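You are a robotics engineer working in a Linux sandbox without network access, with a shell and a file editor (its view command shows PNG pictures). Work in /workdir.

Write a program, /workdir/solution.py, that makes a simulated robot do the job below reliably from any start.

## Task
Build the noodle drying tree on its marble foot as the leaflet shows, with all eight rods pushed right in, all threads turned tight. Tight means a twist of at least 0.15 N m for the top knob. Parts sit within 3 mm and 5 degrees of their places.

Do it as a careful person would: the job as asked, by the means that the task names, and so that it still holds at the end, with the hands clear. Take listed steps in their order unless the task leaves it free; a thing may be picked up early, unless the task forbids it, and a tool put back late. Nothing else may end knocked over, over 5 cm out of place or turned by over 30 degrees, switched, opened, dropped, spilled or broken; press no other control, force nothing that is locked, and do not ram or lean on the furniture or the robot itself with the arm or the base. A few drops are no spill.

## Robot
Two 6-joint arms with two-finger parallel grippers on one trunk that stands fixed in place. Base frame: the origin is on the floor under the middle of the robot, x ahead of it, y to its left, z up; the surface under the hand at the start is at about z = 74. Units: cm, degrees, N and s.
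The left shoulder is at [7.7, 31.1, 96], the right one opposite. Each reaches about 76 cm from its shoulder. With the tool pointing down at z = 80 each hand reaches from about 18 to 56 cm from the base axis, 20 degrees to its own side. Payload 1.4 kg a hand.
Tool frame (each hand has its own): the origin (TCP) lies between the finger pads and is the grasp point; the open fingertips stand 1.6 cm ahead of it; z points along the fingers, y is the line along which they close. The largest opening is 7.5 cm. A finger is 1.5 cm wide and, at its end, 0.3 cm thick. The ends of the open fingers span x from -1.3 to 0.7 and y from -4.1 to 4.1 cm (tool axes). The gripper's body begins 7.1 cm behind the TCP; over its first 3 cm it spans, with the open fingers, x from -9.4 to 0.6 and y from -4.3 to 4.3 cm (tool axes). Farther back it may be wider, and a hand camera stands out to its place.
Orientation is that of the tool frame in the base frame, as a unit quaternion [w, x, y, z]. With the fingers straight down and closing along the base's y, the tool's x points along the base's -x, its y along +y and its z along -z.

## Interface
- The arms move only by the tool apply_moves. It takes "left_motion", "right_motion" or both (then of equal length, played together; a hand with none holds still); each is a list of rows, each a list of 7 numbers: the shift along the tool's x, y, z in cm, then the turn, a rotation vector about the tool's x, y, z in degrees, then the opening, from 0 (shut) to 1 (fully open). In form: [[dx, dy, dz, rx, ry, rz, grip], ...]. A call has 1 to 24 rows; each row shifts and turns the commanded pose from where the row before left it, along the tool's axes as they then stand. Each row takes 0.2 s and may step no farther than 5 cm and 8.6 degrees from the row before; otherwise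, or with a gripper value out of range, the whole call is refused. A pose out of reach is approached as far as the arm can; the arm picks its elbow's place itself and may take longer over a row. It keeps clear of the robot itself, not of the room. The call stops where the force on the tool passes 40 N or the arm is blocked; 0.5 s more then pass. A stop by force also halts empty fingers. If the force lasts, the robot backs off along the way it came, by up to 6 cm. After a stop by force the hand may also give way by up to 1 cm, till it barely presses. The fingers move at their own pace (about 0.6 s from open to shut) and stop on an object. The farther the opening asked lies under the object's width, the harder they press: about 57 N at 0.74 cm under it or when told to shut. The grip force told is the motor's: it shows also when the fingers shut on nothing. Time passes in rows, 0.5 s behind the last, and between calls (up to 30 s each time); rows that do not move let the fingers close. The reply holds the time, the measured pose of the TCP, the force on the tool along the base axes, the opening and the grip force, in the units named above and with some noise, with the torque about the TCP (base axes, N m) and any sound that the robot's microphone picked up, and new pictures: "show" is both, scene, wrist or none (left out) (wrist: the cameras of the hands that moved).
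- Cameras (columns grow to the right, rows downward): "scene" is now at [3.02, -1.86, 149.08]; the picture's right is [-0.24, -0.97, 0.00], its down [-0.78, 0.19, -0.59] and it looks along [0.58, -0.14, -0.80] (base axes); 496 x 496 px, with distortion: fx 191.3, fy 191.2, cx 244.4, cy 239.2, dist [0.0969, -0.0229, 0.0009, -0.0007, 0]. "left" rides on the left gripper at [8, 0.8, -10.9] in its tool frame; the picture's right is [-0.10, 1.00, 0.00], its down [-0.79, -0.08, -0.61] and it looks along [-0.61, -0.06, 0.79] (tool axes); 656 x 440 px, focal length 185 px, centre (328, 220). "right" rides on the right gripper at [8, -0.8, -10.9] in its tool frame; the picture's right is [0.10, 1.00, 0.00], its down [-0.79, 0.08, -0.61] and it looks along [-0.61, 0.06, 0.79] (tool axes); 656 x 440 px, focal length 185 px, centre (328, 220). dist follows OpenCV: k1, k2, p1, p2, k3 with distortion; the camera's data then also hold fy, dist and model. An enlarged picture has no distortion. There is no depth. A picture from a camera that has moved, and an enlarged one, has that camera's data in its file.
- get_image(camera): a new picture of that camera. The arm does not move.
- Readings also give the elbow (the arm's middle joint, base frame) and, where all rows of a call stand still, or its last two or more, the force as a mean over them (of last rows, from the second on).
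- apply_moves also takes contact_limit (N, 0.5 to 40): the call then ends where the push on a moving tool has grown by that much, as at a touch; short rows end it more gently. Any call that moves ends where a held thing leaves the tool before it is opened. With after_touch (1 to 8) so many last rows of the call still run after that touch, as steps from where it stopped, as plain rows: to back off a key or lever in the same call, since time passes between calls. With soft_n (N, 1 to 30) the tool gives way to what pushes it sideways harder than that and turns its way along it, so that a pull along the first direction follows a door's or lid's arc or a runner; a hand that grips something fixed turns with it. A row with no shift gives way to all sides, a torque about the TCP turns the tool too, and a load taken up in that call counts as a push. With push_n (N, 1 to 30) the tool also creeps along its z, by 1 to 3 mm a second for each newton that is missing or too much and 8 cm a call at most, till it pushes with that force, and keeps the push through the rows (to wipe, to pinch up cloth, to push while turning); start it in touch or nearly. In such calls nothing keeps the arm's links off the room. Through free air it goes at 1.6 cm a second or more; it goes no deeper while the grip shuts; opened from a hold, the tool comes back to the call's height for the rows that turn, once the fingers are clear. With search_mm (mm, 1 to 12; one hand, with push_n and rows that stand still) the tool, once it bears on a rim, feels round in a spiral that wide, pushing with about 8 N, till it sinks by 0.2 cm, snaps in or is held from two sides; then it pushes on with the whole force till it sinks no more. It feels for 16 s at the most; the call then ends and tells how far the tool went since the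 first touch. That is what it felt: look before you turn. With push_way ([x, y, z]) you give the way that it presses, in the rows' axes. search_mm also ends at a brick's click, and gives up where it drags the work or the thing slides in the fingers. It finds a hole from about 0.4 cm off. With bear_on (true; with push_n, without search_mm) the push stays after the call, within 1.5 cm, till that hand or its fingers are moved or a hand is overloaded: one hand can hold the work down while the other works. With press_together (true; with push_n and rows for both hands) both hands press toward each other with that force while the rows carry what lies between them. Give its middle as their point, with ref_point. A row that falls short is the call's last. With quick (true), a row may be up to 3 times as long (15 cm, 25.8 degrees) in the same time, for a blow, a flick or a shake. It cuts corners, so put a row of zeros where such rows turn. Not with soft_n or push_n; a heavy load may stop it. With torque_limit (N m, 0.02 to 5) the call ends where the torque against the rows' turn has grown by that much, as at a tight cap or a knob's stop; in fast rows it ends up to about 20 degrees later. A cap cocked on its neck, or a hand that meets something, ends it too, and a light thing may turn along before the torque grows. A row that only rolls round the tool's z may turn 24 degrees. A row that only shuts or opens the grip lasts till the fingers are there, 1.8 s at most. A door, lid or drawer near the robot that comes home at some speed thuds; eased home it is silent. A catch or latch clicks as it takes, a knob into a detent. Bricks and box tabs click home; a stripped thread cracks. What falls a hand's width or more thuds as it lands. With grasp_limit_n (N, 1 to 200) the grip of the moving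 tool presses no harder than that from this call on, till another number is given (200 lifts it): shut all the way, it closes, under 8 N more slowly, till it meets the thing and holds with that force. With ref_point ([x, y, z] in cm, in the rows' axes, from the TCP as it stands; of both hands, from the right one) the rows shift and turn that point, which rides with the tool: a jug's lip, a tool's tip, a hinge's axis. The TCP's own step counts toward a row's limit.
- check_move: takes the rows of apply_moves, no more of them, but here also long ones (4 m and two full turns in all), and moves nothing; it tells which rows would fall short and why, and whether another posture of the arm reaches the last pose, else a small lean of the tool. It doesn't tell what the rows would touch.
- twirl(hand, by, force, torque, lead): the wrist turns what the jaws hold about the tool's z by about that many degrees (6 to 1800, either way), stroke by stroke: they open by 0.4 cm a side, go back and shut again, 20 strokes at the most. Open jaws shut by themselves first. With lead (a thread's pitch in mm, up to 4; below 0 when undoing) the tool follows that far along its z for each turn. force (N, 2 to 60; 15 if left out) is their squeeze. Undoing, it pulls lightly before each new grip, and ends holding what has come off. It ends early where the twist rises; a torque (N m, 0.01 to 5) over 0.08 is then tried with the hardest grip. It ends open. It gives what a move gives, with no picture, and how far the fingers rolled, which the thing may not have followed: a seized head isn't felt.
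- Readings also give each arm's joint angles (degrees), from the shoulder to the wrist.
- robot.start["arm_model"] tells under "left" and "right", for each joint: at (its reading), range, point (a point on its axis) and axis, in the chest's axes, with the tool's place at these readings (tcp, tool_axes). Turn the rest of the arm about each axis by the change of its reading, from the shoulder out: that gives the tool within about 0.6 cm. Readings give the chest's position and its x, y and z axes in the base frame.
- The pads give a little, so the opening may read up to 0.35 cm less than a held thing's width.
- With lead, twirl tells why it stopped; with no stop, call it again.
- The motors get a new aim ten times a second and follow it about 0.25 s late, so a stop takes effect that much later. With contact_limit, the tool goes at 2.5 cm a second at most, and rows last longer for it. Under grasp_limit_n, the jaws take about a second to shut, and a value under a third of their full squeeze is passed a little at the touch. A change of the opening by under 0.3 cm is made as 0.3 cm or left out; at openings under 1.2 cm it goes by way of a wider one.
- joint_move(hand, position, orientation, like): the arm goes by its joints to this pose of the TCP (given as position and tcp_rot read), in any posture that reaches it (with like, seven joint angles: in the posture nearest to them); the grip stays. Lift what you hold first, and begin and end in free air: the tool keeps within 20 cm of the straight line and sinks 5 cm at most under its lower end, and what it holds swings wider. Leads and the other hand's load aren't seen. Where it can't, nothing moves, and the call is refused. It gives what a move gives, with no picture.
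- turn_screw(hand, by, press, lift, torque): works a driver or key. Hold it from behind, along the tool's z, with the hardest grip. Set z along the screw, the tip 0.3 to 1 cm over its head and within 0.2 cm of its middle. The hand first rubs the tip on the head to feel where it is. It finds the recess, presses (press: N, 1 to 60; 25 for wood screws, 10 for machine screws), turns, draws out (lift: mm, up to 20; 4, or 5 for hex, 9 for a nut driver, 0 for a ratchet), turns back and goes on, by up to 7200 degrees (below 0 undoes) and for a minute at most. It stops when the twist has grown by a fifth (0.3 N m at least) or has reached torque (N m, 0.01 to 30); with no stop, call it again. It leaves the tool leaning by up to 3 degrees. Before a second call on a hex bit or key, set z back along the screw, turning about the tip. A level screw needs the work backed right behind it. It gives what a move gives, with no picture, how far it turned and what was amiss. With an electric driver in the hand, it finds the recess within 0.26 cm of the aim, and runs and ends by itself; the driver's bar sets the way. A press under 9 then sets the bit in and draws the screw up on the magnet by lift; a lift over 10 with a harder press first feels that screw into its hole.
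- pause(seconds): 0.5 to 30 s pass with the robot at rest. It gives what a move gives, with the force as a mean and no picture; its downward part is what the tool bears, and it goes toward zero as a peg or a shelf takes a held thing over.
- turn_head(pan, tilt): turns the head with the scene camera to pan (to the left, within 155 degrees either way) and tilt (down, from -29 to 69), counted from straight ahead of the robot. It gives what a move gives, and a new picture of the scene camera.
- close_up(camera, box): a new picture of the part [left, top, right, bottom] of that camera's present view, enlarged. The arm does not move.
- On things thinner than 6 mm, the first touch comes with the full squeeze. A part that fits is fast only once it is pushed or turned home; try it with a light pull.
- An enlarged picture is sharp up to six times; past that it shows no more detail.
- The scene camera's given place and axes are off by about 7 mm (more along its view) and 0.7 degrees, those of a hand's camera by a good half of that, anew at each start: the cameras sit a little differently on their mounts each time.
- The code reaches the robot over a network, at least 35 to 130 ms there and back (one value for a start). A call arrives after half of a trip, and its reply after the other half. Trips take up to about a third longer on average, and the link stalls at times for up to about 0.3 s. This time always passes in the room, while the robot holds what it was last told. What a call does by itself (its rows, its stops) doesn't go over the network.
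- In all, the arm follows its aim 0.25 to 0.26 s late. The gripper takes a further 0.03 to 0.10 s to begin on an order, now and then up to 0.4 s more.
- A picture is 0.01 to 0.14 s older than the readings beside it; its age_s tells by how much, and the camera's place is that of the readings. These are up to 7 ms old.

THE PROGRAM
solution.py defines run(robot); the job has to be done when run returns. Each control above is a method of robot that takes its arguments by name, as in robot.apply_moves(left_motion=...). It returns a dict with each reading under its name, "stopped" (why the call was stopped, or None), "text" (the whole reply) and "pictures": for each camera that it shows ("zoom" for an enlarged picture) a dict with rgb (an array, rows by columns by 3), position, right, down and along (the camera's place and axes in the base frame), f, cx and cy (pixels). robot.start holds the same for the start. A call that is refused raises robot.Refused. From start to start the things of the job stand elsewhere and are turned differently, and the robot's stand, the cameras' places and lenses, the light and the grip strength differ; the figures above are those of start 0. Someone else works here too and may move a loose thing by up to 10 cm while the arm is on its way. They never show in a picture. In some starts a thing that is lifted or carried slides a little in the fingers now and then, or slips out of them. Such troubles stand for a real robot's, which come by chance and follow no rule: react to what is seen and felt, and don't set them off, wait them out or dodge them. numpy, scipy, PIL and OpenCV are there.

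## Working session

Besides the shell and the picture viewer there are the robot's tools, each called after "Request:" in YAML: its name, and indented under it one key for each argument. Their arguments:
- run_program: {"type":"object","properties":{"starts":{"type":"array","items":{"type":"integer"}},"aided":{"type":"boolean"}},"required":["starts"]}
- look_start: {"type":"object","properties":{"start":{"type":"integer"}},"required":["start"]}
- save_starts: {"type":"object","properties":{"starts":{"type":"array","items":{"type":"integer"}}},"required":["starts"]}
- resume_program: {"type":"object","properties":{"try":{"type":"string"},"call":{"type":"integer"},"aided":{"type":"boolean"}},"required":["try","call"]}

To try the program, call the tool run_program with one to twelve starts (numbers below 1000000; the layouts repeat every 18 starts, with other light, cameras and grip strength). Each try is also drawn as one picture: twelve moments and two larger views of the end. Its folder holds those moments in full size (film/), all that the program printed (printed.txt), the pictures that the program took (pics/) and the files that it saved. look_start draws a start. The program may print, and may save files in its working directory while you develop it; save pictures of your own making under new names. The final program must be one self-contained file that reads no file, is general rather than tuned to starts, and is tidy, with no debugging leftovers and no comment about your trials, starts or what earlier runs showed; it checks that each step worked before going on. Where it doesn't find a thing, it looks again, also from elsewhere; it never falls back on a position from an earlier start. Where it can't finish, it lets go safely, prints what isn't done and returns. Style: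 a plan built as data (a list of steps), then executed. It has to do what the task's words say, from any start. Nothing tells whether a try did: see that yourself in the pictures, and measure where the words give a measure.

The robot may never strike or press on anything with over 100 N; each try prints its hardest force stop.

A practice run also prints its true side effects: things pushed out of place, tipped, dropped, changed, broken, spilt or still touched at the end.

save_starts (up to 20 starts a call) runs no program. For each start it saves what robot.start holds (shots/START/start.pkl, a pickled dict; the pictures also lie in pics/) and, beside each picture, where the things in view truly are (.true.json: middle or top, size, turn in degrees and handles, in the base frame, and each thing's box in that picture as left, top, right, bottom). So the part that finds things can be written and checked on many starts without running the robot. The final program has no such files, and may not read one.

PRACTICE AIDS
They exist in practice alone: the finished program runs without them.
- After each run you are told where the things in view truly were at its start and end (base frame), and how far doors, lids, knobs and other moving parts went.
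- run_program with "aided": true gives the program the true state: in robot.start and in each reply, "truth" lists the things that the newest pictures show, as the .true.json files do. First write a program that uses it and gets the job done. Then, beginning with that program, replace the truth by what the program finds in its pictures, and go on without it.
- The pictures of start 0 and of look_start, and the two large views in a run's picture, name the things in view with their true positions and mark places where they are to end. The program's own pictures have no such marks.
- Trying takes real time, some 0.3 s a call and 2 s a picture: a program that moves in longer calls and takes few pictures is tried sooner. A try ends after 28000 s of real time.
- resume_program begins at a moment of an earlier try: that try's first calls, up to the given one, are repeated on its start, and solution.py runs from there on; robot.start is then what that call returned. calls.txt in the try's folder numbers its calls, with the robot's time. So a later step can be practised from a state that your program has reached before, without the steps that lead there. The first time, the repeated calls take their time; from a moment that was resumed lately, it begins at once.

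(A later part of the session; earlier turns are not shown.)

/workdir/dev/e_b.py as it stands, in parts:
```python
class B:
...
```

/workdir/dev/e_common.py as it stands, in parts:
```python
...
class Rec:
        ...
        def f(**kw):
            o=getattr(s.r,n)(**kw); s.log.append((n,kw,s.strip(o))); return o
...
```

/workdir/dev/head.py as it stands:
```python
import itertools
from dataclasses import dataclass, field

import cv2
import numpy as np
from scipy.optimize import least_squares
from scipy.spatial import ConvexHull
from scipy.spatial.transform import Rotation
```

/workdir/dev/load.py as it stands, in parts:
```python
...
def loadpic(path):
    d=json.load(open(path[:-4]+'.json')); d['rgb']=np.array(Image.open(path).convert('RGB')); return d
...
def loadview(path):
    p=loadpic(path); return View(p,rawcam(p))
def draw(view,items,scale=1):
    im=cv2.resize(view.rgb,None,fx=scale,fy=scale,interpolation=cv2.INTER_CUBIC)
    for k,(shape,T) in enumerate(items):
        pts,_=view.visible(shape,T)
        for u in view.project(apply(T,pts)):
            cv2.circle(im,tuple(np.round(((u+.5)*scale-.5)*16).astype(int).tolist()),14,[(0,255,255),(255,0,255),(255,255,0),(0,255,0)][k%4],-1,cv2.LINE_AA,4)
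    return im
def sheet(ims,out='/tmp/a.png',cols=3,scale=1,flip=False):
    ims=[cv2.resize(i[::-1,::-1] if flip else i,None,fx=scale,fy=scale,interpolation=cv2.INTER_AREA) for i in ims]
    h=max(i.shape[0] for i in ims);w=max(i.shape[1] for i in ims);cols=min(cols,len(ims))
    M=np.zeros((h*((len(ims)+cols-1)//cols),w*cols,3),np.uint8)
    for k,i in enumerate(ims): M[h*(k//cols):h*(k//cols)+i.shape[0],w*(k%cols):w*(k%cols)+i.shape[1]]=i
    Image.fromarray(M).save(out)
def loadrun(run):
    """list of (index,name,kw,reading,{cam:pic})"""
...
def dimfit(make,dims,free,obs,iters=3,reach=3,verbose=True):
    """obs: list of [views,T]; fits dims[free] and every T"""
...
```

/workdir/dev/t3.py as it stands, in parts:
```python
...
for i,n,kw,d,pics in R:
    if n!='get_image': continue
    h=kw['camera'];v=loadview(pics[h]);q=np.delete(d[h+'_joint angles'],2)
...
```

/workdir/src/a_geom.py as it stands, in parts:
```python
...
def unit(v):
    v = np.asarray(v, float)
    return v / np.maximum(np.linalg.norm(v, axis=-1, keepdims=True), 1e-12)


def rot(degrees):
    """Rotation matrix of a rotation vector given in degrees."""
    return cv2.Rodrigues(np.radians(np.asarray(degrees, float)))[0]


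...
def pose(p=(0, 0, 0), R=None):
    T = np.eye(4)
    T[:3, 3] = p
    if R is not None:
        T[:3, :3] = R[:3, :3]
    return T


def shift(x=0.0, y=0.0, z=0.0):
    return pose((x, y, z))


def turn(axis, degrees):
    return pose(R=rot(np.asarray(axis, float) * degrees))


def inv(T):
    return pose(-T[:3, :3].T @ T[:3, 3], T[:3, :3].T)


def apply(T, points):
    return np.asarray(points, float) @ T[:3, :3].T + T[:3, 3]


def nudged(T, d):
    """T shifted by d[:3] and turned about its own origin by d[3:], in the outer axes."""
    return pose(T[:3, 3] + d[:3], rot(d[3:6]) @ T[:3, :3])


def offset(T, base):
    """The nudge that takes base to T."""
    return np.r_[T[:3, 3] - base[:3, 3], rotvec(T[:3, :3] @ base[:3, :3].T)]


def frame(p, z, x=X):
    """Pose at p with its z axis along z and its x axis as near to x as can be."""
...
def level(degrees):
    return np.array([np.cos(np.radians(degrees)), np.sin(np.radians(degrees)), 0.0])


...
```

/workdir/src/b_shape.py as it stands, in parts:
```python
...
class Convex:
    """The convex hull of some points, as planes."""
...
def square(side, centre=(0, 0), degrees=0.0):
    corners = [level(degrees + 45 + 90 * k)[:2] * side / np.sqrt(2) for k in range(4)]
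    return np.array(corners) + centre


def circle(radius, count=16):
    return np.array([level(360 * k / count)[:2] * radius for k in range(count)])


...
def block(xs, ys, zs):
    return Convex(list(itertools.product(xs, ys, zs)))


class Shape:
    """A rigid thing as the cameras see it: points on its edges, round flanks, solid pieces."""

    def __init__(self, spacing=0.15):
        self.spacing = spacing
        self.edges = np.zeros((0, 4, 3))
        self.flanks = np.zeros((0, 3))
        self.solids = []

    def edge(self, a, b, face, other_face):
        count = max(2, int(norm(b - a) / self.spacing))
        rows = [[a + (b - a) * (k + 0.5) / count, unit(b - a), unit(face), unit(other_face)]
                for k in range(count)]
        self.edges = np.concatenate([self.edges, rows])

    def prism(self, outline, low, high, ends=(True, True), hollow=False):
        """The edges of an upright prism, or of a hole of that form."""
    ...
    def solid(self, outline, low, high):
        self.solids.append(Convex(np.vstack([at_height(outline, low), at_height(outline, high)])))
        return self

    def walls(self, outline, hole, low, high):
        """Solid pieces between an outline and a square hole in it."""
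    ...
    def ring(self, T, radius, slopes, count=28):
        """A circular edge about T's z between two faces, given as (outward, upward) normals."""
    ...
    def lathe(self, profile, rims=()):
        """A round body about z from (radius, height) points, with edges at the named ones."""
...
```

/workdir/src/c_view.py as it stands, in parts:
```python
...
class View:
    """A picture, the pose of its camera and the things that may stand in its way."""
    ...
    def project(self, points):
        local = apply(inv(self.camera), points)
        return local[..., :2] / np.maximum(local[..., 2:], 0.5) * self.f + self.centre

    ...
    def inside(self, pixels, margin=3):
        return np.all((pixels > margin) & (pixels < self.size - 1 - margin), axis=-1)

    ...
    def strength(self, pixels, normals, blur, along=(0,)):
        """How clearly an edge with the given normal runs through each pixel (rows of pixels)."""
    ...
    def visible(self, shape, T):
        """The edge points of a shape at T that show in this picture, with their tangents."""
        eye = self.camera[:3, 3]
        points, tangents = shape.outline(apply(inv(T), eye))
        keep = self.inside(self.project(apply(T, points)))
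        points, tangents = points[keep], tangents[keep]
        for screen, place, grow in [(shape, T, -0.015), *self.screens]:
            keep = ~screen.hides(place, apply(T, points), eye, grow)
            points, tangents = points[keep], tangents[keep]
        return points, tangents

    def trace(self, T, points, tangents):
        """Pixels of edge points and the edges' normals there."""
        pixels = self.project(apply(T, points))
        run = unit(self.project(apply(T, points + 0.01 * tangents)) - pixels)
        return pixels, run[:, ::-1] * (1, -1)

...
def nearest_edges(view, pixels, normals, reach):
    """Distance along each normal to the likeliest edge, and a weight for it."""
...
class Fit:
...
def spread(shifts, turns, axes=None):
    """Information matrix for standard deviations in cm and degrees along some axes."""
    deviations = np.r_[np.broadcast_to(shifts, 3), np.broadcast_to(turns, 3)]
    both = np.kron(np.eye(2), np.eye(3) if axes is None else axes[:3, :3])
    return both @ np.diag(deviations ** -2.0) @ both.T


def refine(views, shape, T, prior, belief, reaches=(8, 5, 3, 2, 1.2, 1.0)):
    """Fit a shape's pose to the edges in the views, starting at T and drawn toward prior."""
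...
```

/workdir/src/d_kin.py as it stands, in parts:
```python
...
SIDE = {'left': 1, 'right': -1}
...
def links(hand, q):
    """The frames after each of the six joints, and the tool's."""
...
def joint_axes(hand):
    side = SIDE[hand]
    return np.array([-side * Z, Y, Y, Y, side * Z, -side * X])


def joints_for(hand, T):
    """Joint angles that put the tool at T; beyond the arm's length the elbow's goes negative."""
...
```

```bash
cd /workdir; cat > dev/t8.py <<'E'
exec(open('/workdir/dev/load.py').read())
P='runs/005_start0/pics/';ims=[]
def octagon(c): return np.array([(3,c-3),(3,3-c),(3-c,3),(c-3,3),(-3,3-c),(-3,c-3),(c-3,-3),(3-c,-3)])
def hub(deg,hole=1.7,c=1.2,r=.53,zc=0):
    s=Shape().prism(octagon(c),-1.3,1.3).prism(square(hole,degrees=deg),-1.3,1.3,hollow=True).walls(octagon(c),square(hole,degrees=deg),-1.3,1.3)
    for k in range(4): s.ring(frame(level(90*k)*3+Z*zc,level(90*k)),r,[(0,1),(0,-1)])
    return s
def spacer(hole=1.7,w=2.6): return Shape(.1).prism(square(w),-1.7,1.7).prism(square(hole),-1.7,1.7,hollow=True).walls(square(w),square(hole),-1.7,1.7)
def knob(r0=1.4,r1=1.4,z1=1.4,r2=1.7,z2=2.3,r3=.9,z3=3.4,r1b=1.6,z1b=1.5):
    return Shape(.08).lathe([(r0,0),(r1,z1),(r1b,z1b),(r2,z2),(r3,z3)],rims=(0,2,3,4))
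def post(L=15,w=1.6,L2=23.6,ch=.25,rs=.4,L3=24.9):
    s=Shape(.1).prism(square(2.4),0,L).solid(square(2.4),0,L).prism(square(w),L,L2,(False,True)).solid(square(w),L,L2)
    s.prism(square(w-2*ch),L2+ch-.01,L2+ch,(False,True)); s.lathe([(rs,L2+ch),(rs,L3)],rims=(1,))
    return s
def stick(L=11.5,ch=.1,L2=14):
    return Shape(.1).prism(square(1),ch,L).solid(square(1),ch,L).prism(square(1),L,L2,(False,True)).solid(square(1),L,L2).prism(square(1-2*ch),0,.01,(True,False))
def go(make,dims,free,obs,reach=6):
    obs=[[[loadview(P+f+'.png') for f in fs],nudged(T,np.array(dd))] for fs,T,dd in obs]
    for o in obs:
        sh=make(**dims);rng=np.random.default_rng(0)
        o[1]=max((refine(o[0],sh,nudged(o[1],rng.normal(0,1,6)*[.3,.3,.3,1,1,1]),o[1],spread(1,3),(20,12,8,5,3,2)) for _ in range(12)),key=lambda f:f.support).pose
    dims=dimfit(make,dims,free,obs,3,reach,False);dims=dimfit(make,dims,free,obs,3,2.5)
    for o in obs:
        for v in o[0]:
            if v.f>200: ims.append(draw(v,[(make(**dims),o[1])]))
dd=[0,-.2,.9,-1,0,2.7]
go(hub,dict(deg=0,hole=1.7,c=1.2,r=.53,zc=0),['hole','c','r','zc'],[(['011_zoom'],pose([36,-29,76.3],rot(Z*134)),dd)])
go(hub,dict(deg=45,hole=1.7,c=1.2,r=.53,zc=0),['hole','c','r','zc'],[(['014_zoom'],pose([31.3,-39.2,76.3],rot(Z*-179)),dd)])
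go(spacer,dict(hole=1.7,w=2.6),['hole','w'],[([f],pose([34.2,-48.2,76.7],rot(Z*-55)),dd) for f in ('015_zoom','018_zoom')])
d=dict(r0=1.3,r1=1.3,z1=1.4,r2=1.7,z2=2.5,r3=.9,z3=3.4,r1b=1.5,z1b=1.5)
go(knob,d,['r0','r1','z1','z2','r3','r1b','z1b'],[([f],pose([48.1,-45.8,75]),dd) for f in ('023_zoom','028_zoom')],8)
T=frame([53.1,-34.9,76.2],level(-95),Z)@shift(z=-12.45)
d=dict(L=15,w=1.6,L2=23.6,ch=.25,rs=.4,L3=24.9)
go(post,d,['L','w','L2','ch','rs'],[(['025_right','026_zoom','027_zoom','028_zoom'],T,dd)],12)
d=dict(L=11.5,ch=.1)
go(stick,d,['L','ch'],[(['026_zoom','027_zoom'],frame([47.6,-33.6,76.3],level(-95),Z)@shift(z=-7),dd)],10)
sheet(ims,cols=3,flip=True,scale=.85)
E
python3 dev/t8.py
```

```text
{'hole': (1.656, 0.007), 'c': (1.198, 0.006), 'r': (0.505, 0.013), 'zc': (-0.002, 0.037)} rms 0.24
{'hole': (1.651, 0.007), 'c': (1.196, 0.004), 'r': (0.524, 0.01), 'zc': (-0.004, 0.028)} rms 0.27
{'hole': (1.663, 0.008), 'w': (2.563, 0.01)} rms 0.33
{'r0': (1.323, 0.012), 'r1': (1.349, 0.059), 'z1': (1.407, 3.161), 'z2': (2.571, 0.019), 'r3': (0.864, 0.007), 'r1b': (1.529, 0.015), 'z1b': (1.542, 0.026)} rms 0.41
{'L': (14.842, 0.041), 'w': (1.9, 0.004), 'L2': (23.44, 0.014), 'ch': (-0.006, 0.011), 'rs': (0.462, 0.006)} rms 0.42
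{'L': (11.11, 0.02), 'ch': (0.507, 0.033)} rms 0.47
```

View /tmp/a.png

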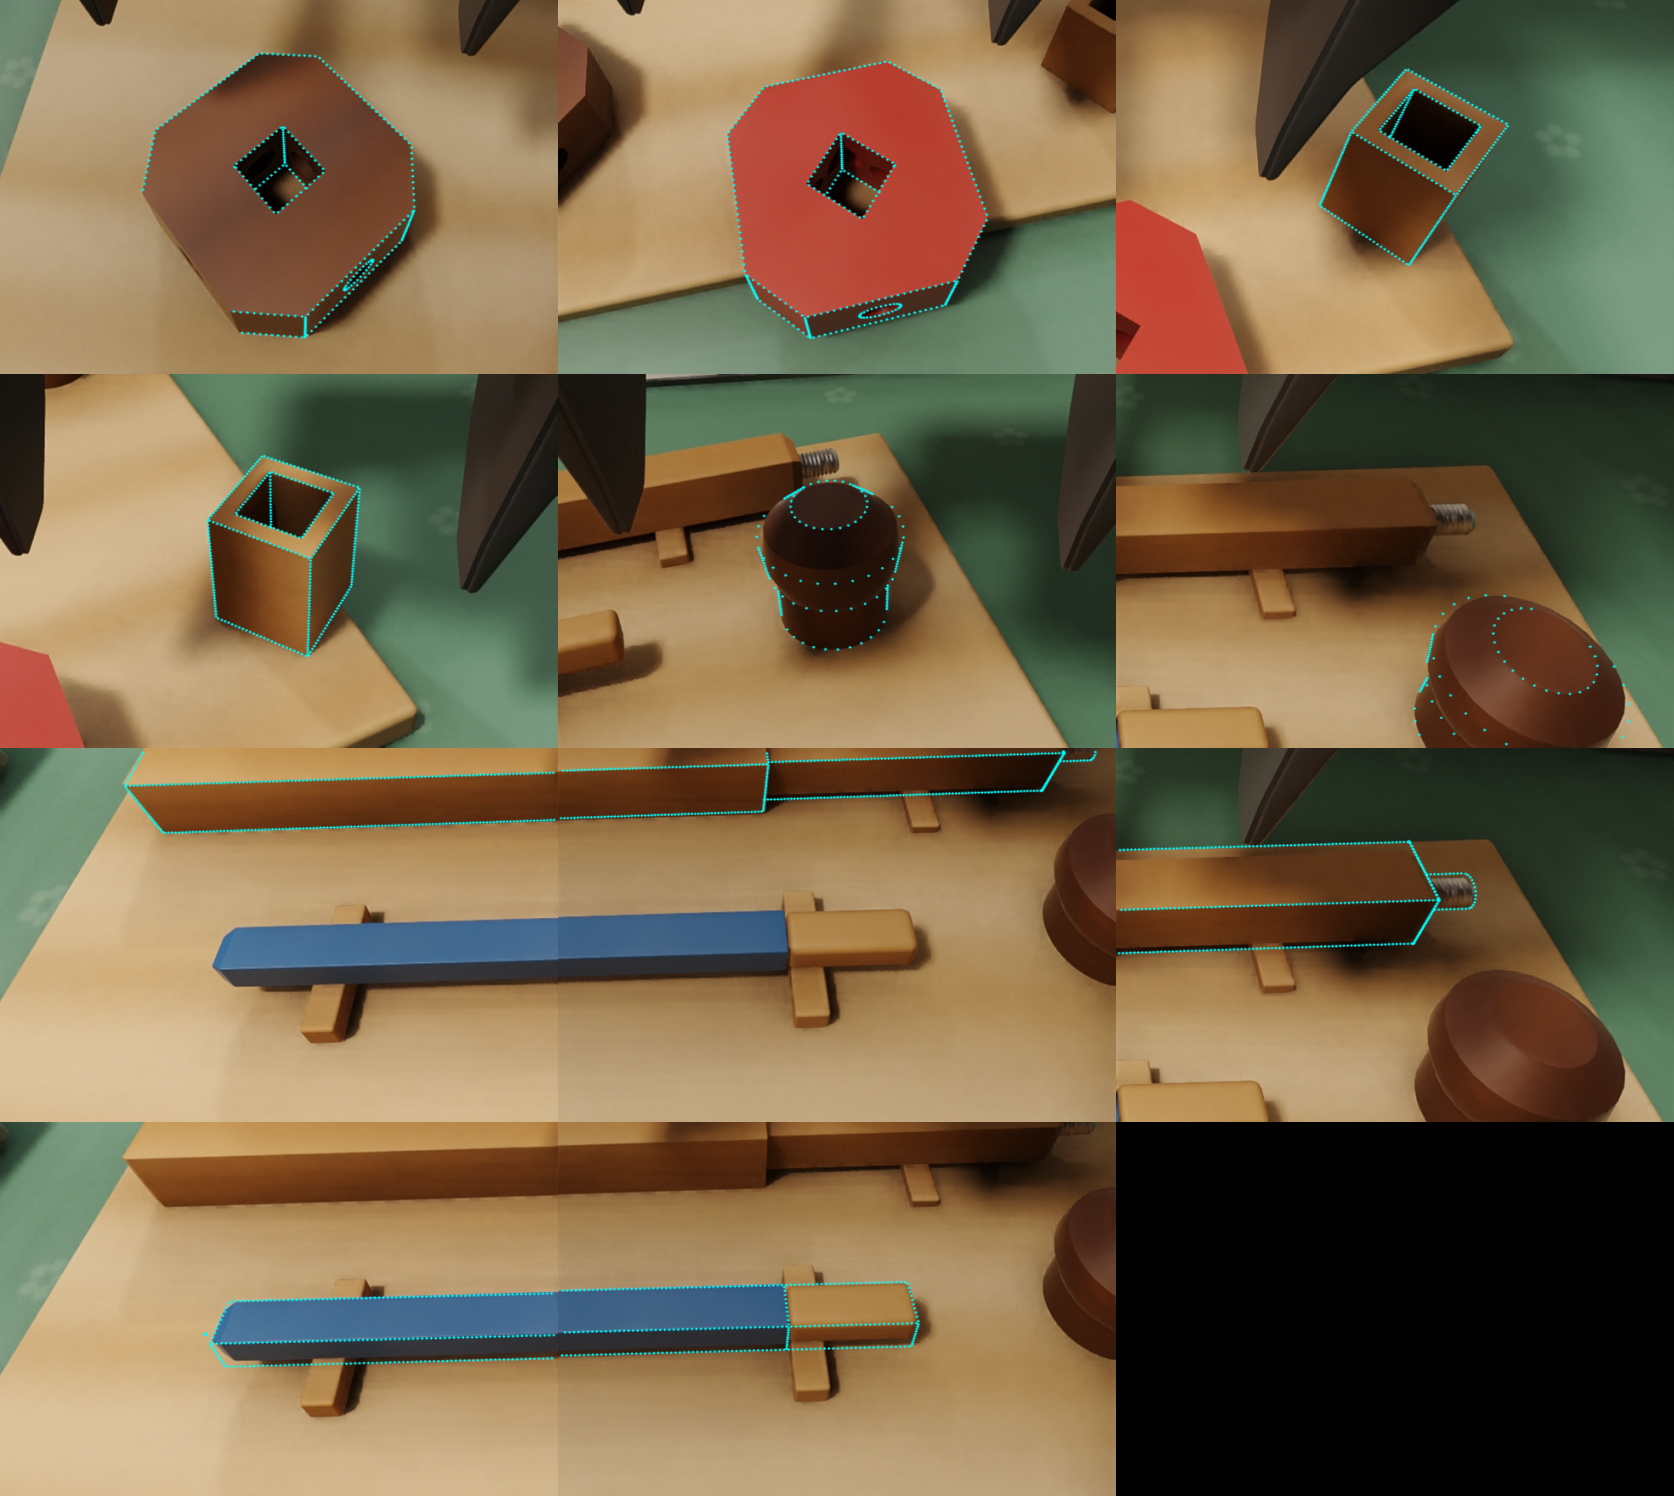

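```bash
cd /workdir; cat > dev/t9.py <<'E'
exec(open('/workdir/dev/load.py').read())
MOUNT={'left':pose([8,.8,-10.9],rot([-28.364,-31.35,91.771])),'right':pose([8,-.8,-10.9],rot([-30.534,-27.703,81.137]))}
for h in SIDE: print(MOUNT[h][:3,:3].T)
def lines(x,gap):
    # outer front edge: 3 points; inner back edge: 2 points; tip edge
    A=[(x[0],x[1],1.3),(x[2],x[3],-.8)];B=[(x[4],x[5],-1.8),(x[6],x[7],-4.5)];C=[(x[8],x[9],1.0),(x[10],x[11],-2.5)];D=[(x[0],.04,x[12]),(x[0],.16,x[12])]
    out=[]
    for s in (1,-1):
        for L,n in ((A,14),(B,12),(C,16),(D,3)):
            a,b=(np.array(p)*[1,s,1]+[0,s*gap/2,0] for p in L)
            out+= [(a+(b-a)*t,unit(b-a),1.0*(L is not C or gap>2)) for t in np.linspace(0,1,n)]
    return [np.array(k) for k in zip(*out)]
views=[]
R=loadrun('runs/006_start13');k={'left':0,'right':1}
for i,n,kw,d,pics in R:
    if n=='close_up':
        h=kw['camera'];views.append((k[h],h,d[h+'_finger_gap'],View(loadpic(pics['zoom']),MOUNT[h])))
for s in range(18):
    d=pickle.load(open(f'shots/{s}/start.pkl','rb'))
    if s==13: continue
    for h in SIDE: views.append((max(v[0] for v in views)+1,h,7.5,View(d['pictures'][h],MOUNT[h])))
N=max(v[0] for v in views)+1
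x=np.array([.7,.3,.7,.65,.7,1.0,.7,2.1,-1.0,0,-4.2,.2,1.6]);m=np.zeros((N,6))
def dark(v,px,nr): # score for search
    return v.strength(px[None],nr[None],1.8)[0].clip(0,8).mean()
for j,h,g,v in views:
    if g<7: continue
    P,Tg,w=lines(x,g);best=[]
    for d in itertools.product(np.arange(-.8,.81,.1),np.arange(-.8,.81,.1),np.arange(-.8,.81,.2)):
        best.append((dark(v,*v.trace(pose(d),P,Tg)),d))
    m[j,:3]=max(best)[1]
x0=x.copy()
for reach in (3,2,1.5,1.2,1):
    data=[]
    for j,h,g,v in views:
        P,Tg,w=lines(x,g);px,nr=v.trace(nudged(np.eye(4),m[j]),P,Tg);gp,ww=nearest_edges(v,px,nr,reach*v.f/185);data.append((px+nr*gp[:,None],nr,w*ww*v.inside(px)))
    def res(p):
        x=p[:13];m=p[13:].reshape(-1,6);L={g:lines(x,g)[0] for g in {v[2] for v in views}}
        return np.concatenate([((v.project(apply(nudged(np.eye(4),m[j]),L[g]))-t)*nr).sum(1)*w/.5 for (j,h,g,v),(t,nr,w) in zip(views,data)]+[(m/[.25,.25,.25,.25,.25,.25]).ravel(),(x-x0)/.5])
    s=least_squares(res,np.r_[x,m.ravel()],loss='cauchy',max_nfev=8);x=s.x[:13];m=s.x[13:].reshape(-1,6);print(x)
print(m.mean(0),m.std(0),m[:2])
ims=[]
for j,h,g,v in views[:8:2]+views[8:10]:
    im=v.rgb.copy()
    for u in v.project(apply(nudged(np.eye(4),m[j]),lines(x,g)[0])): cv2.circle(im,tuple(np.round(u*16).astype(int).tolist()),14,(0,255,255),-1,cv2.LINE_AA,4)
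    ims.append(im[:260])
sheet(ims[:4],cols=2)
E
time python3 dev/t9.py
```

```text
[[-0.098  0.995  0.001]
 [-0.788 -0.077 -0.611]
 [-0.608 -0.06   0.791]]
[[ 0.097  0.995 -0.   ]
 [-0.787  0.077 -0.612]
 [-0.609  0.059  0.791]]
[ 0.609  0.31   0.609  0.685  0.728  0.956  0.782  2.034 -1.068 -0.03  -4.236  0.16   1.74 ]
[ 0.572  0.351  0.618  0.698  0.695  1.016  0.671  2.179 -1.078 -0.029 -4.284  0.178  1.834]
[ 0.57   0.354  0.591  0.718  0.643  1.07   0.664  2.184 -1.058 -0.035 -4.256  0.167  1.832]
[ 0.57   0.337  0.587  0.707  0.633  1.054  0.643  2.184 -1.001 -0.042 -4.21   0.163  1.767]
[ 0.562  0.326  0.577  0.697  0.623  1.033  0.633  2.164 -0.959 -0.044 -4.164  0.159  1.708]
[-0.021  0.067 -0.131 -0.009  0.028  0.051] [0.294 0.299 0.456 0.214 0.263 0.142] [[ 0.239 -0.076 -0.475 -0.118  0.594  0.01 ]
 [ 0.073  0.046 -0.786  0.143 -0.201 -0.114]]
real	0m50.651s
user	0m55.865s
sys	0m0.794s
```

View /tmp/a.png

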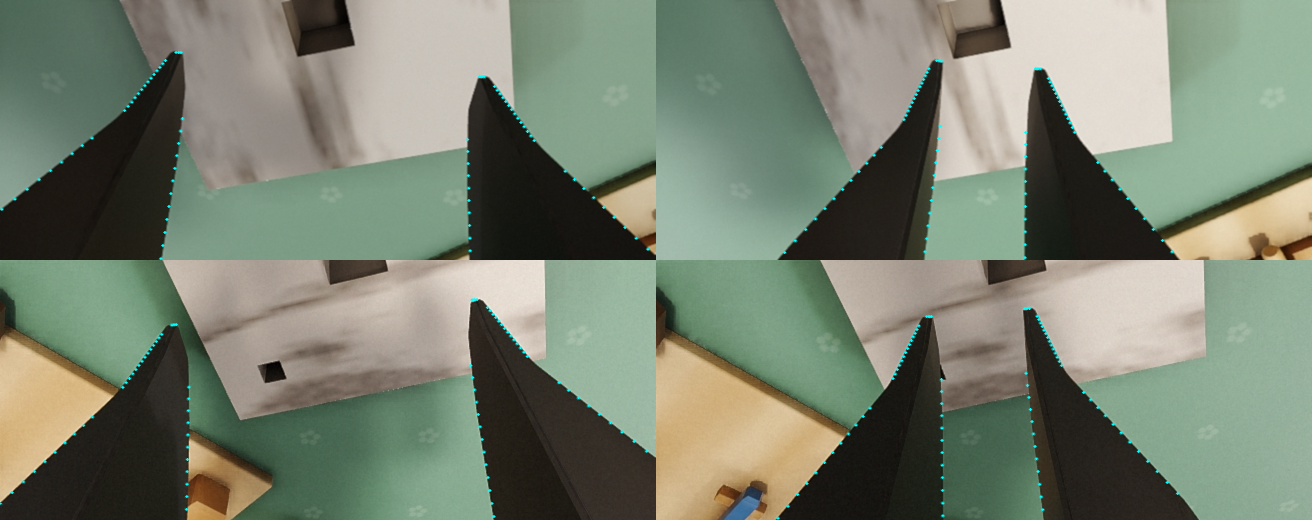

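```bash
cd /workdir; cat > src/c_parts.py <<'E'
# ---------------------------------------------------------------- the parts and the hand

TABLE = 74.0
FOOT_HEIGHT, POST_HOLE_DEPTH, STICK_HOLE_DEPTH = 3.2, 2.5, 2.0
STICK_HOLE = (5.0, -5.0)
SHOULDER, POST_TOP, POST_LENGTH = 15.0, 23.7, 24.9
HUB_HEIGHT, SPACER_HEIGHT, KNOB_HEIGHT = 2.6, 3.4, 3.4
ROD_LENGTH, ROD_DEPTH = 14.0, 1.8


def foot_shape():
    """Origin in the middle of the top face."""
    shape = Shape(0.3).prism(square(15), -FOOT_HEIGHT, 0)
    shape.walls(square(15), square(2.48), -FOOT_HEIGHT, 0)
    shape.spacing = 0.12
    shape.prism(square(2.48), -POST_HOLE_DEPTH, 0, (False, True), hollow=True)
    return shape.prism(square(1.09, STICK_HOLE), -STICK_HOLE_DEPTH, 0, (False, True), hollow=True)


def stick_shape():
    """Origin at the blue end."""
    shape = Shape(0.15).prism(square(1), 0.15, 11).prism(square(0.97), 11, 14, (False, True))
    return shape.prism(square(0.7), 0, 0, (True, False)).solid(square(1), 0.1, 14)


def post_shape():
    """Origin at the thick end."""
    shape = Shape(0.2).prism(square(2.4), 0, SHOULDER).solid(square(2.4), 0, SHOULDER)
    shape.spacing = 0.12
    shape.prism(square(1.6), SHOULDER, POST_TOP - 0.25, (False, True))
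    shape.solid(square(1.6), SHOULDER, POST_TOP - 0.2)
    return shape.lathe([(0.4, POST_TOP), (0.4, POST_LENGTH)], rims=(1,))


def hub_shape(hole_turn):
    """Origin in the middle of the underside; the rods' holes face along x and y."""
    outline = np.array([apply(turn(Z, 90 * k), (3, y, 0))[:2] for k in range(4) for y in (-1.8, 1.8)])
    hole = square(1.66, degrees=hole_turn)
    shape = Shape(0.15).prism(outline, 0, HUB_HEIGHT).prism(hole, 0, HUB_HEIGHT, hollow=True)
    for k in range(4):
        mouth = frame(level(90 * k) * 3 + Z * HUB_HEIGHT / 2, level(90 * k))
        shape.ring(mouth, 0.52, [(0, 1), (0, -1)])
    return shape.walls(outline, hole, 0, HUB_HEIGHT)


def spacer_shape():
    shape = Shape(0.1).prism(square(2.57), 0, SPACER_HEIGHT)
    shape.prism(square(1.67), 0, SPACER_HEIGHT, hollow=True)
    return shape.walls(square(2.57), square(1.67), 0, SPACER_HEIGHT)


def knob_shape():
    profile = [(1.3, 0), (1.3, 1.3), (1.5, 1.55), (1.66, 2.55), (0.86, KNOB_HEIGHT)]
    return Shape(0.08).lathe(profile, rims=(0, 2, 3, 4))


def rod_shape():
    profile = [(0.38, 0), (0.5, 0.12), (0.5, ROD_LENGTH - 0.12), (0.38, ROD_LENGTH)]
    return Shape(0.2).lathe(profile, rims=(0, 3))


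SHAPES = {'foot': foot_shape(), 'stick': stick_shape(), 'post': post_shape(),
          'dark hub': hub_shape(0), 'spacer': spacer_shape(), 'red hub': hub_shape(45),
          'knob': knob_shape(), 'rod': rod_shape()}

OPEN = 7.5
FINGER_SECTIONS = [(1.6, -0.6, 0, 0.3), (0.9, -1.0, 0, 0.4), (-1.1, -2.8, 0.05, 0.75),
                   (-4.0, -5.6, 0.2, 1.95), (-6.5, -9.4, 0.3, 2.9)]
FINGER_EDGES = [((0.58, 0.33, 1.2), (0.59, 0.70, -0.9)), ((0.63, 1.03, -1.9), (0.64, 2.16, -4.6)),
                ((-0.95, -0.04, 0.9), (-4.15, 0.16, -2.6)), ((0.58, 0.04, 1.6), (0.58, 0.18, 1.6))]


@functools.cache
def gripper_shape(gap):
    """The gripper in the tool frame: the fingers' outlines and all that blocks a view."""
    shape = Shape(0.12)
    for side in (-1, 1):
        for a, b in np.add(FINGER_EDGES, (0, gap / 2, 0)) * (1, side, 1):
            shape.edge(a, b, X - Z, Z - X)
        for pair in zip(FINGER_SECTIONS, FINGER_SECTIONS[1:]):
            shape.solids.append(Convex([(x, side * (gap / 2 + y), z) for z, back, *ys in pair
                                        for x in (back, 0.65) for y in ys]))
    half = max(4.3, gap / 2 + 2.9)
    shape.solids.append(block((-9.4, 0.65), (-half, half), (-9.8, -6.3)))
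    shape.solids.append(block((-7.4, -1.4), (-3, 3), (-22, -9.8)))
    return shape
E
sed -i 's/^import itertools/import functools\nimport itertools/' dev/head.py
cat > src/e_belief.py <<'E'
# ---------------------------------------------------------------- what is known, and how well

LINK_MASSES = [(1, (0, 0, 13), 1.3), (2, (12, 0, 4), 1.0), (3, (4, 0, 2), 0.45),
               (4, (2, 0, 0), 0.4), (5, (8, 0, -1), 0.8)]
ARM_DOUBT = np.r_[0.6, 1.0, 1.2, 2.5, 2.0, 3.0, [0.35] * 3, [0.3] * 3, 0.05, 0.1, 0.3, 0.3]
USUAL_SAG = np.array([0.05, 0.15, 0.45, 0.45])
PICTURE_DOUBT = np.r_[[0.05] * 3, [0.15] * 3]


def mount(hand):
    """Where a hand's camera is meant to sit in the tool frame."""
    side = SIDE[hand]
    return frame((8, 0.8 * side, -10.9), (-0.6085, -0.0596 * side, 0.791), (-0.0975 * side, 0.995, 0))


def stated_camera(picture):
    return frame(picture['position'], picture['along'], np.array(picture['right'], float))


def gravity_torques(hand, q):
    frames = np.array(links(hand, q)[:6])
    axes = np.einsum('kij,kj->ki', frames[:, :3, :3], joint_axes(hand))
    torques = np.zeros(6)
    for link, centre, mass in LINK_MASSES:
        levers = apply(frames[link], centre) - frames[:link + 1, :3, 3]
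        torques[:link + 1] += (np.cross(levers, -0.0981 * mass * Z) * axes[:link + 1]).sum(axis=1)
    return torques


def joint_errors(hand, q, errors):
    return errors[:6] + np.r_[0, errors[12:], 0] * gravity_torques(hand, q)


class Belief:
    """A Kalman filter over the errors of arms and cameras and the poses of the things."""

    def __init__(self):
        self.values, self.slots, self.cov = {}, {}, np.zeros((0, 0))
        for hand in SIDE:
            self.put(hand, np.r_[np.zeros(12), USUAL_SAG], np.diag(ARM_DOUBT ** 2))
        self.put('scene', np.zeros(6), np.linalg.inv(spread((0.5, 0.5, 0.9), 0.5)))

    def __getitem__(self, name):
        return self.values[name]

    def __contains__(self, name):
        return name in self.values

    def put(self, name, value, cov):
        """Enter something anew, unrelated to all else."""
        if name not in self.slots:
            self.slots[name] = slice(len(self.cov), len(self.cov) + len(cov))
            self.cov = np.pad(self.cov, (0, len(cov)))
        slot = self.slots[name]
        self.cov[slot], self.cov[:, slot] = 0, 0
        self.values[name], self.cov[slot, slot] = value, cov

    def loosen(self, name, information):
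        slot = self.slots[name]
        self.cov[slot, slot] += np.linalg.inv(information)

    def correct(self, rates, miss, information, noise):
        """Take in a measurement; its information matrix may be singular."""
        shared = self.cov @ rates.T
        expected = rates @ shared + noise
        gain = shared @ information @ np.linalg.inv(np.eye(len(miss)) + expected @ information)
        step = gain @ miss
        self.cov -= gain @ shared.T
        self.cov = (self.cov + self.cov.T) / 2
        for name, value in self.values.items():
            part = step[self.slots[name]]
            self.values[name] = nudged(value, part) if value.ndim == 2 else value + part

    def tool(self, hand, reading, errors=None):
        """The true pose of a tool whose motors read the given pose."""
        errors = self[hand] if errors is None else errors
        q = joints_for(hand, reading)
        return links(hand, q + joint_errors(hand, q, errors))[-1]

    def reading(self, hand, T):
        """What the motors read when the tool truly is at T."""
        q = joints_for(hand, T)
        return links(hand, q - joint_errors(hand, q, self[hand]))[-1]

    def mounted(self, hand):
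        return nudged(mount(hand), self[hand][6:12])

    def camera(self, source, stated, errors=None):
        errors = self[source] if errors is None else errors
        if source == 'scene':
            return stated @ nudged(np.eye(4), errors)
        tool = self.tool(source, stated @ inv(mount(source)), errors)
        return tool @ nudged(mount(source), errors[6:12])

    def sighting(self, source, stated, name):
        """How the seen pose of a thing depends on the unknowns, and a picture's own noise."""
        T, camera = self[name], self.camera(source, stated)
        rates = np.zeros((6, len(self.cov)))
        rates[:, self.slots[name]] = np.eye(6)
        for k, step in enumerate(0.01 * np.eye(len(self[source]))):
            moved = camera @ inv(self.camera(source, stated, self[source] + step)) @ T
            rates[:, self.slots[source].start + k] = offset(moved, T) / 0.01
        lever = np.eye(6)
        lever[:3, 3:] = np.radians(np.cross(np.eye(3), T[:3, 3] - camera[:3, 3]).T)
        return rates, lever @ np.diag(PICTURE_DOUBT ** 2) @ lever.T

    def doubt(self, source, stated, name):
        """Covariance of where a thing will show for a camera."""
        rates, noise = self.sighting(source, stated, name)
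        return rates @ self.cov @ rates.T + noise

    def saw(self, source, stated, name, fit):
        rates, noise = self.sighting(source, stated, name)
        self.correct(rates, offset(fit.pose, self[name]), fit.information, noise)

    def saw_fingers(self, hand, fit):
        """Take in where the fingers showed, in the tool frame as the camera was believed to sit."""
        camera, rates = self.mounted(hand), np.zeros((6, len(self.cov)))
        for k, step in enumerate(0.01 * np.eye(6)):
            moved = camera @ inv(nudged(camera, step))
            rates[:, self.slots[hand].start + 6 + k] = offset(moved, np.eye(4)) / 0.01
        noise = np.linalg.inv(spread((0.04, 0.01, 0.06), 0.3))
        self.correct(rates, offset(fit.pose, np.eye(4)), fit.information, noise)
E
python3 - <<'E'
import re
s=open('/workdir/src/c_view.py').read()
s=s.replace("""        for screen, place, grow in [(shape, T, -0.015), *self.screens]:""","""        own = [] if shape.bare else [(shape, T, -0.015)]
        for screen, place, grow in own + self.screens:""")
s+='''

def edge_scores(view, shape, T, nudges, blur):
    """How well the shape's edges are borne out by the picture after each of some nudges."""
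    points, tangents = view.visible(shape, T)
    some = slice(None, None, max(1, len(points) // 100))
    points, tangents = points[some], tangents[some]
    if not len(points):
        return np.zeros(len(nudges))
    arms = points @ T[:3, :3].T
    moved = np.einsum('kij,nj->kni', Rotation.from_rotvec(nudges[:, 3:], degrees=True).as_matrix(), arms)
    pixels = view.project(moved + T[:3, 3] + nudges[:, None, :3])
    power = view.strength(pixels, view.trace(T, points, tangents)[1][None], blur)
    return (power / (power + 3.0)).mean(axis=1)


def locate(views, shape, prior, doubt, tries=4):
    """The best fit of a shape within about three standard deviations of a prior pose."""
    belief, root = np.linalg.inv(doubt), np.linalg.cholesky(doubt)
    draws = np.random.default_rng(0).normal(size=(1500, 6))
    draws[0] = 0

    def scores(T, nudges, blur):
        away = np.einsum('ki,ij,kj->k', *(lambda d: (d, belief, d))(nudges + offset(T, prior)))
        return np.mean([edge_scores(v, shape, T, nudges, blur) for v in views], axis=0) - 0.002 * away

    width = 0.0
    for view in views:
        points, tangents = view.visible(shape, prior)
        if len(points):
            rates = view.rates(prior, points, view.trace(prior, points, tangents)[1])
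            width = max(width, float(np.sqrt(((rates @ root) ** 2).sum(axis=1).mean())))
    blur = 6.0 if width > 16 else 3.0 if width > 5 else 1.8
    nudges = 1.3 * draws @ root.T
    fits = []
    for k in np.argsort(-scores(prior, nudges, blur))[:tries]:
        T = nudged(prior, nudges[k])
        for scale, finer in ((0.4, max(blur / 2, 1.8)), (0.15, 1.8)):
            near = scale * draws[:300] @ root.T
            T = nudged(T, near[scores(T, near, finer).argmax()])
        fits.append(refine(views, shape, T, prior, belief, (6, 4, 2.5, 1.5) if width > 5 else (3, 2)))
    best = max(fits, key=lambda f: f.support - 0.002 * offset(f.pose, prior) @ belief @ offset(f.pose, prior))
    return refine(views, shape, best.pose, prior, belief, (2, 1.2, 1.0))


def unbiased(fit, prior, doubt):
    """The fit with the prior's pull taken out, for a filter that holds that prior itself."""
    pull = np.linalg.solve(doubt, offset(fit.pose, prior))
    step = np.linalg.solve(fit.information + 0.05 * np.linalg.inv(doubt), pull)
    return Fit(nudged(fit.pose, step), fit.information, fit.support, fit.count)
'''
open('/workdir/src/c_view.py','w').write(s)
s=open('/workdir/src/b_shape.py').read()
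s=s.replace("""    def __init__(self, spacing=0.15):
        self.spacing = spacing""","""    def __init__(self, spacing=0.15, bare=False):
        self.spacing, self.bare = spacing, bare""")
open('/workdir/src/b_shape.py','w').write(s)
s=open('/workdir/src/c_parts.py').read()
s=s.replace("    shape = Shape(0.12)\n    for side","    shape = Shape(0.12, bare=True)\n    for side")
open('/workdir/src/c_parts.py','w').write(s)
E
cat > dev/t10.py <<'E'
exec(open('/workdir/dev/load.py').read())
import time
R=loadrun('runs/006_start13');B=Belief()
B.put('foot',pose([37.5,1.6,77.2],rot(Z*-31)),np.linalg.inv(spread((1,1,.05),(.05,.05,2))))
out=[]
for i,n,kw,d,pics in R:
    if n=='close_up' and d[kw['camera']+'_finger_gap']>7:
        h=kw['camera'];v=View(loadpic(pics['zoom']),B.mounted(h));D=np.linalg.inv(spread(.35,.3))
        ft=locate([v],gripper_shape(7.5),np.eye(4),D);B.saw_fingers(h,unbiased(ft,np.eye(4),D));print(h,ft.support,B[h][6:12])
for i,n,kw,d,pics in R:
    if n!='get_image': continue
    t=time.time();h=kw['camera'];p=loadpic(pics[h]);st=stated_camera(p);C=B.camera(h,st)
    v=View(p,C,[(gripper_shape(round(d[h+'_finger_gap'],1)),C@inv(B.mounted(h)),.15)])
    D=B.doubt(h,st,'foot');ft=locate([v],SHAPES['foot'],B['foot'],D*2)
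    if h=='right' and i<150: print(i,h,offset(ft.pose,B['foot']).round(2),np.sqrt(np.diag(D)).round(2),round(ft.support,2),ft.count,round(time.time()-t,2))
    out.append((i,h,None,st,None,ft.support,ft.information,st@inv(C)@ft.pose,0))
    if ft.support>.6: B.saw(h,st,'foot',unbiased(ft,B['foot'],D*2))
print(B['left'],B['right'],B['foot'],sep='\n')
pickle.dump(out,open('/tmp/footviews2.pkl','wb'))
E
python3 dev/t10.py
```

```text
right 0.9451682132157828 [-0.05  -0.065  0.571 -0.082  0.071  0.051]
left 0.9404597813886796 [-0.149  0.077  0.323  0.081 -0.226 -0.032]
4 right [-0.46  1.28 -0.33  2.62 -0.22  4.4 ] [1.71 1.74 1.02 2.63 2.56 3.67] 0.87 254 0.19
7 right [ 0.07 -0.02  0.02  0.29  0.04  0.11] [0.12 0.11 0.1  0.52 0.71 0.38] 0.85 251 0.15
10 right [ 0.01  0.02 -0.02  0.04 -0.    0.06] [0.1  0.1  0.08 0.39 0.55 0.28] 0.86 252 0.15
13 right [ 0.02  0.02 -0.02  0.03  0.03  0.04] [0.09 0.09 0.07 0.33 0.46 0.24] 0.87 254 0.15
65 right [-0.54 -0.19 -0.01 -0.9   0.33 -0.01] [0.32 0.18 0.08 0.47 0.75 0.28] 0.91 247 0.15
67 right [-0.1   0.1   0.01  0.03  0.04  0.19] [0.08 0.09 0.07 0.26 0.29 0.2 ] 0.84 318 0.15
70 right [ 0.05 -0.04  0.01  0.11 -0.25 -0.25] [0.19 0.21 0.18 0.43 0.39 0.26] 0.8 372 0.16
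72 right [-0.03 -0.09 -0.01 -0.04  0.17 -0.13] [0.13 0.11 0.14 0.34 0.39 0.26] 0.76 462 0.16
75 right [ 0.06 -0.08 -0.08 -0.06 -0.03 -0.27] [0.1  0.09 0.08 0.23 0.27 0.21] 0.78 396 0.16
78 right [-0.06  0.07  0.03  0.03  0.12  0.06] [0.11 0.11 0.07 0.28 0.29 0.18] 0.81 350 0.15
81 right [-0.    0.05  0.05 -0.03 -0.    0.07] [0.1  0.1  0.07 0.25 0.25 0.18] 0.81 351 0.15
84 right [ 0.13 -0.11  0.06 -0.22 -0.17 -0.03] [0.1  0.09 0.07 0.24 0.23 0.18] 0.81 350 0.15
87 right [ 0.07 -0.04  0.05 -0.12 -0.09  0.  ] [0.09 0.09 0.07 0.23 0.22 0.17] 0.81 350 0.15
90 right [-0.05  0.06  0.    0.04  0.1   0.03] [0.09 0.09 0.07 0.23 0.21 0.17] 0.81 350 0.15
93 right [-0.07  0.05  0.01  0.    0.12  0.06] [0.09 0.09 0.07 0.23 0.21 0.17] 0.81 350 0.15
96 right [ 0.07 -0.04  0.05 -0.11 -0.1   0.  ] [0.09 0.09 0.07 0.22 0.2  0.17] 0.82 350 0.15
98 right [ 0.08 -0.03 -0.14 -0.12 -0.23 -0.02] [0.08 0.08 0.06 0.2  0.22 0.17] 0.88 285 0.16
101 right [-0.01  0.01  0.02  0.13  0.02 -0.04] [0.08 0.09 0.08 0.2  0.22 0.18] 0.78 361 0.16
104 right [-0.05  0.18  0.03  0.25  0.1   0.04] [0.11 0.11 0.06 0.22 0.21 0.17] 0.92 276 0.16
107 right [-0.07  0.07  0.05  0.25  0.02 -0.01] [0.09 0.08 0.07 0.24 0.23 0.18] 0.86 219 0.14
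110 right [ 0.09 -0.14 -0.01 -0.12 -0.11 -0.1 ] [0.12 0.12 0.08 0.22 0.23 0.18] 0.77 354 0.15
113 right [-0.12  0.13  0.02  0.17  0.18  0.07] [0.08 0.07 0.08 0.2  0.23 0.18] 0.77 399 0.16
116 right [ 0.02 -0.03 -0.03  0.06  0.07 -0.2 ] [0.08 0.07 0.07 0.19 0.21 0.17] 0.78 390 0.16
119 right [-0.09  0.12  0.01  0.16  0.14  0.02] [0.08 0.07 0.07 0.19 0.2  0.17] 0.77 392 0.16
122 right [-0.07  0.1  -0.    0.11  0.13  0.02] [0.08 0.07 0.07 0.18 0.19 0.17] 0.77 396 0.17
125 right [ 0.04 -0.05 -0.04  0.01  0.03 -0.21] [0.08 0.07 0.07 0.18 0.19 0.17] 0.77 391 0.16
128 right [-0.07  0.07 -0.    0.08  0.08  0.06] [0.08 0.07 0.07 0.18 0.18 0.17] 0.76 399 0.17
131 right [ 0.07 -0.08  0.01  0.03  0.03 -0.28] [0.08 0.07 0.07 0.18 0.18 0.17] 0.78 385 0.16
133 right [ 0.03 -0.07  0.07 -0.01 -0.07 -0.01] [0.11 0.1  0.08 0.19 0.19 0.17] 0.77 394 0.17
136 right [ 0.05 -0.13 -0.04 -0.15 -0.05 -0.13] [0.09 0.09 0.06 0.18 0.18 0.16] 0.88 307 0.14
139 right [-0.08  0.07 -0.01  0.1   0.07  0.04] [0.08 0.09 0.07 0.2  0.2  0.17] 0.81 373 0.16
143 right [-0.02  0.14  0.05  0.21  0.03  0.08] [0.1  0.1  0.06 0.2  0.23 0.17] 0.87 209 0.13
145 right [ 0.02 -0.04  0.05 -0.02  0.02 -0.03] [0.09 0.09 0.06 0.19 0.21 0.16] 0.86 283 0.16
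149 right [ 0.06 -0.14 -0.01 -0.02 -0.01 -0.34] [0.07 0.08 0.07 0.2  0.18 0.17] 0.85 345 0.14
[ 0.89  -1.83   0.783 -0.522  0.152  1.206 -0.199  0.107  0.345  0.177 -0.244  0.081  0.117  0.152  0.298  0.6  ]
[-0.953 -0.636 -0.006  2.626  0.822  4.589 -0.163 -0.081  0.518 -0.148  0.488  0.002  0.071  0.19   0.359  0.615]
[[ 0.847  0.532  0.002 36.632]
 [-0.532  0.847 -0.     1.107]
 [-0.002 -0.001  1.    77.213]
 [ 0.     0.     0.     1.   ]]
```

```bash
cd /workdir; cat > dev/t11.py <<'E'
exec(open('/workdir/dev/load.py').read())
R=loadrun('runs/006_start13');out=pickle.load(open('/tmp/footviews2.pkl','rb'))
T0=pose([37.5,1.6,77.2],rot(Z*-31));B=Belief()
def rp(d,h):
    q=d[h+'_tcp_rot']; return pose(d[h+'_position'],Rotation.from_quat([*q[1:],q[0]]).as_matrix())
for h in SIDE:
    play={};p=np.zeros(6);q0=None
    for i,n,kw,d,pics in R:
        q=joints_for(h,rp(d,h))
        if q0 is not None: p=np.clip(p-(q-q0)/.25,-1,1)
        q0=q;play[i]=p.copy()
    O=[o for o in out if o[1]==h and o[5]>.6]
    Q=[joints_for(h,o[3]@inv(mount(h))) for o in O];G=[gravity_torques(h,q) for q in Q]
    def res(x,raw=False):
        r=[]
        for o,q,g in zip(O,Q,G):
            C=links(h,q+x[:6]+np.r_[0,x[12:16],0]*g+x[16:22]*play[o[0]]+x[22:28]*np.tanh(g/.03))[-1]@nudged(mount(h),x[6:12])
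            r.append(offset(C@inv(o[3])@o[7],nudged(T0,x[28:34])))
        return np.array(r) if raw else np.r_[(np.array(r)/[.03,.03,.03,.1,.1,.1]).ravel(),(x-np.r_[[0]*12,USUAL_SAG,[0]*18])/sd]
    for name,pl,gs in (('none',1e-4,1e-4),('dirplay',.5,1e-4),('both',.5,.5)):
        sd=np.r_[ARM_DOUBT,[pl]*6,[gs]*6,.05,.05,.01,.01,.01,.4]
        s=least_squares(res,np.zeros(34),loss='soft_l1');x=s.x
        print(h,name,res(x,True).std(0),'\n   ',x[:6],x[6:12],x[12:16],'\n   ',x[16:22],x[22:28])
E
python3 dev/t11.py
```

```text
left none [0.065 0.065 0.029 0.076 0.117 0.105] 
    [-0.228 -1.957  0.765 -0.651  0.206  1.142] [-0.203  0.065  0.387  0.166 -0.238 -0.023] [0.119 0.173 0.308 0.603] 
    [ 0.  0. -0.  0. -0.  0.] [-0. -0.  0.  0.  0. -0.]
left dirplay [0.047 0.049 0.027 0.077 0.11  0.081] 
    [-0.288 -1.589  0.303 -0.562  0.228  1.163] [-0.193  0.062  0.359  0.202 -0.26  -0.022] [0.104 0.208 0.207 0.602] 
    [ 0.099  0.018 -0.004  0.03   0.018 -0.005] [-0. -0.  0.  0.  0. -0.]
left both [0.032 0.038 0.029 0.069 0.087 0.078] 
    [-0.283 -1.256  0.248 -0.626  0.211  1.178] [-0.202  0.083  0.344  0.178 -0.257 -0.026] [0.096 0.208 0.021 0.42 ] 
    [ 0.1    0.011 -0.007  0.02   0.016  0.011] [-0.    -0.213  0.042  0.143  0.034 -0.051]
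right none [0.058 0.079 0.038 0.114 0.237 0.175] 
    [-0.278 -0.299 -0.613  2.63   0.97   4.683] [-0.145 -0.046  0.581 -0.085  0.417  0.034] [0.055 0.242 0.389 0.459] 
    [ 0.  0. -0. -0. -0.  0.] [-0. -0. -0.  0.  0.  0.]
right dirplay [0.033 0.052 0.036 0.118 0.216 0.158] 
    [-0.374 -0.078 -0.943  2.665  0.94   4.768] [-0.14  -0.068  0.547 -0.067  0.403  0.038] [0.052 0.261 0.394 0.498] 
    [ 0.1    0.022 -0.003 -0.014 -0.015  0.008] [ 0. -0. -0.  0.  0.  0.]
right both [0.026 0.05  0.035 0.113 0.214 0.151] 
    [-0.395 -0.029 -0.608  2.593  0.946  4.733] [-0.145 -0.068  0.55  -0.08   0.394  0.038] [0.046 0.224 0.324 0.184] 
    [ 0.101  0.021 -0.002 -0.012 -0.013 -0.002] [-0.    -0.007 -0.096  0.094  0.083  0.031]
```

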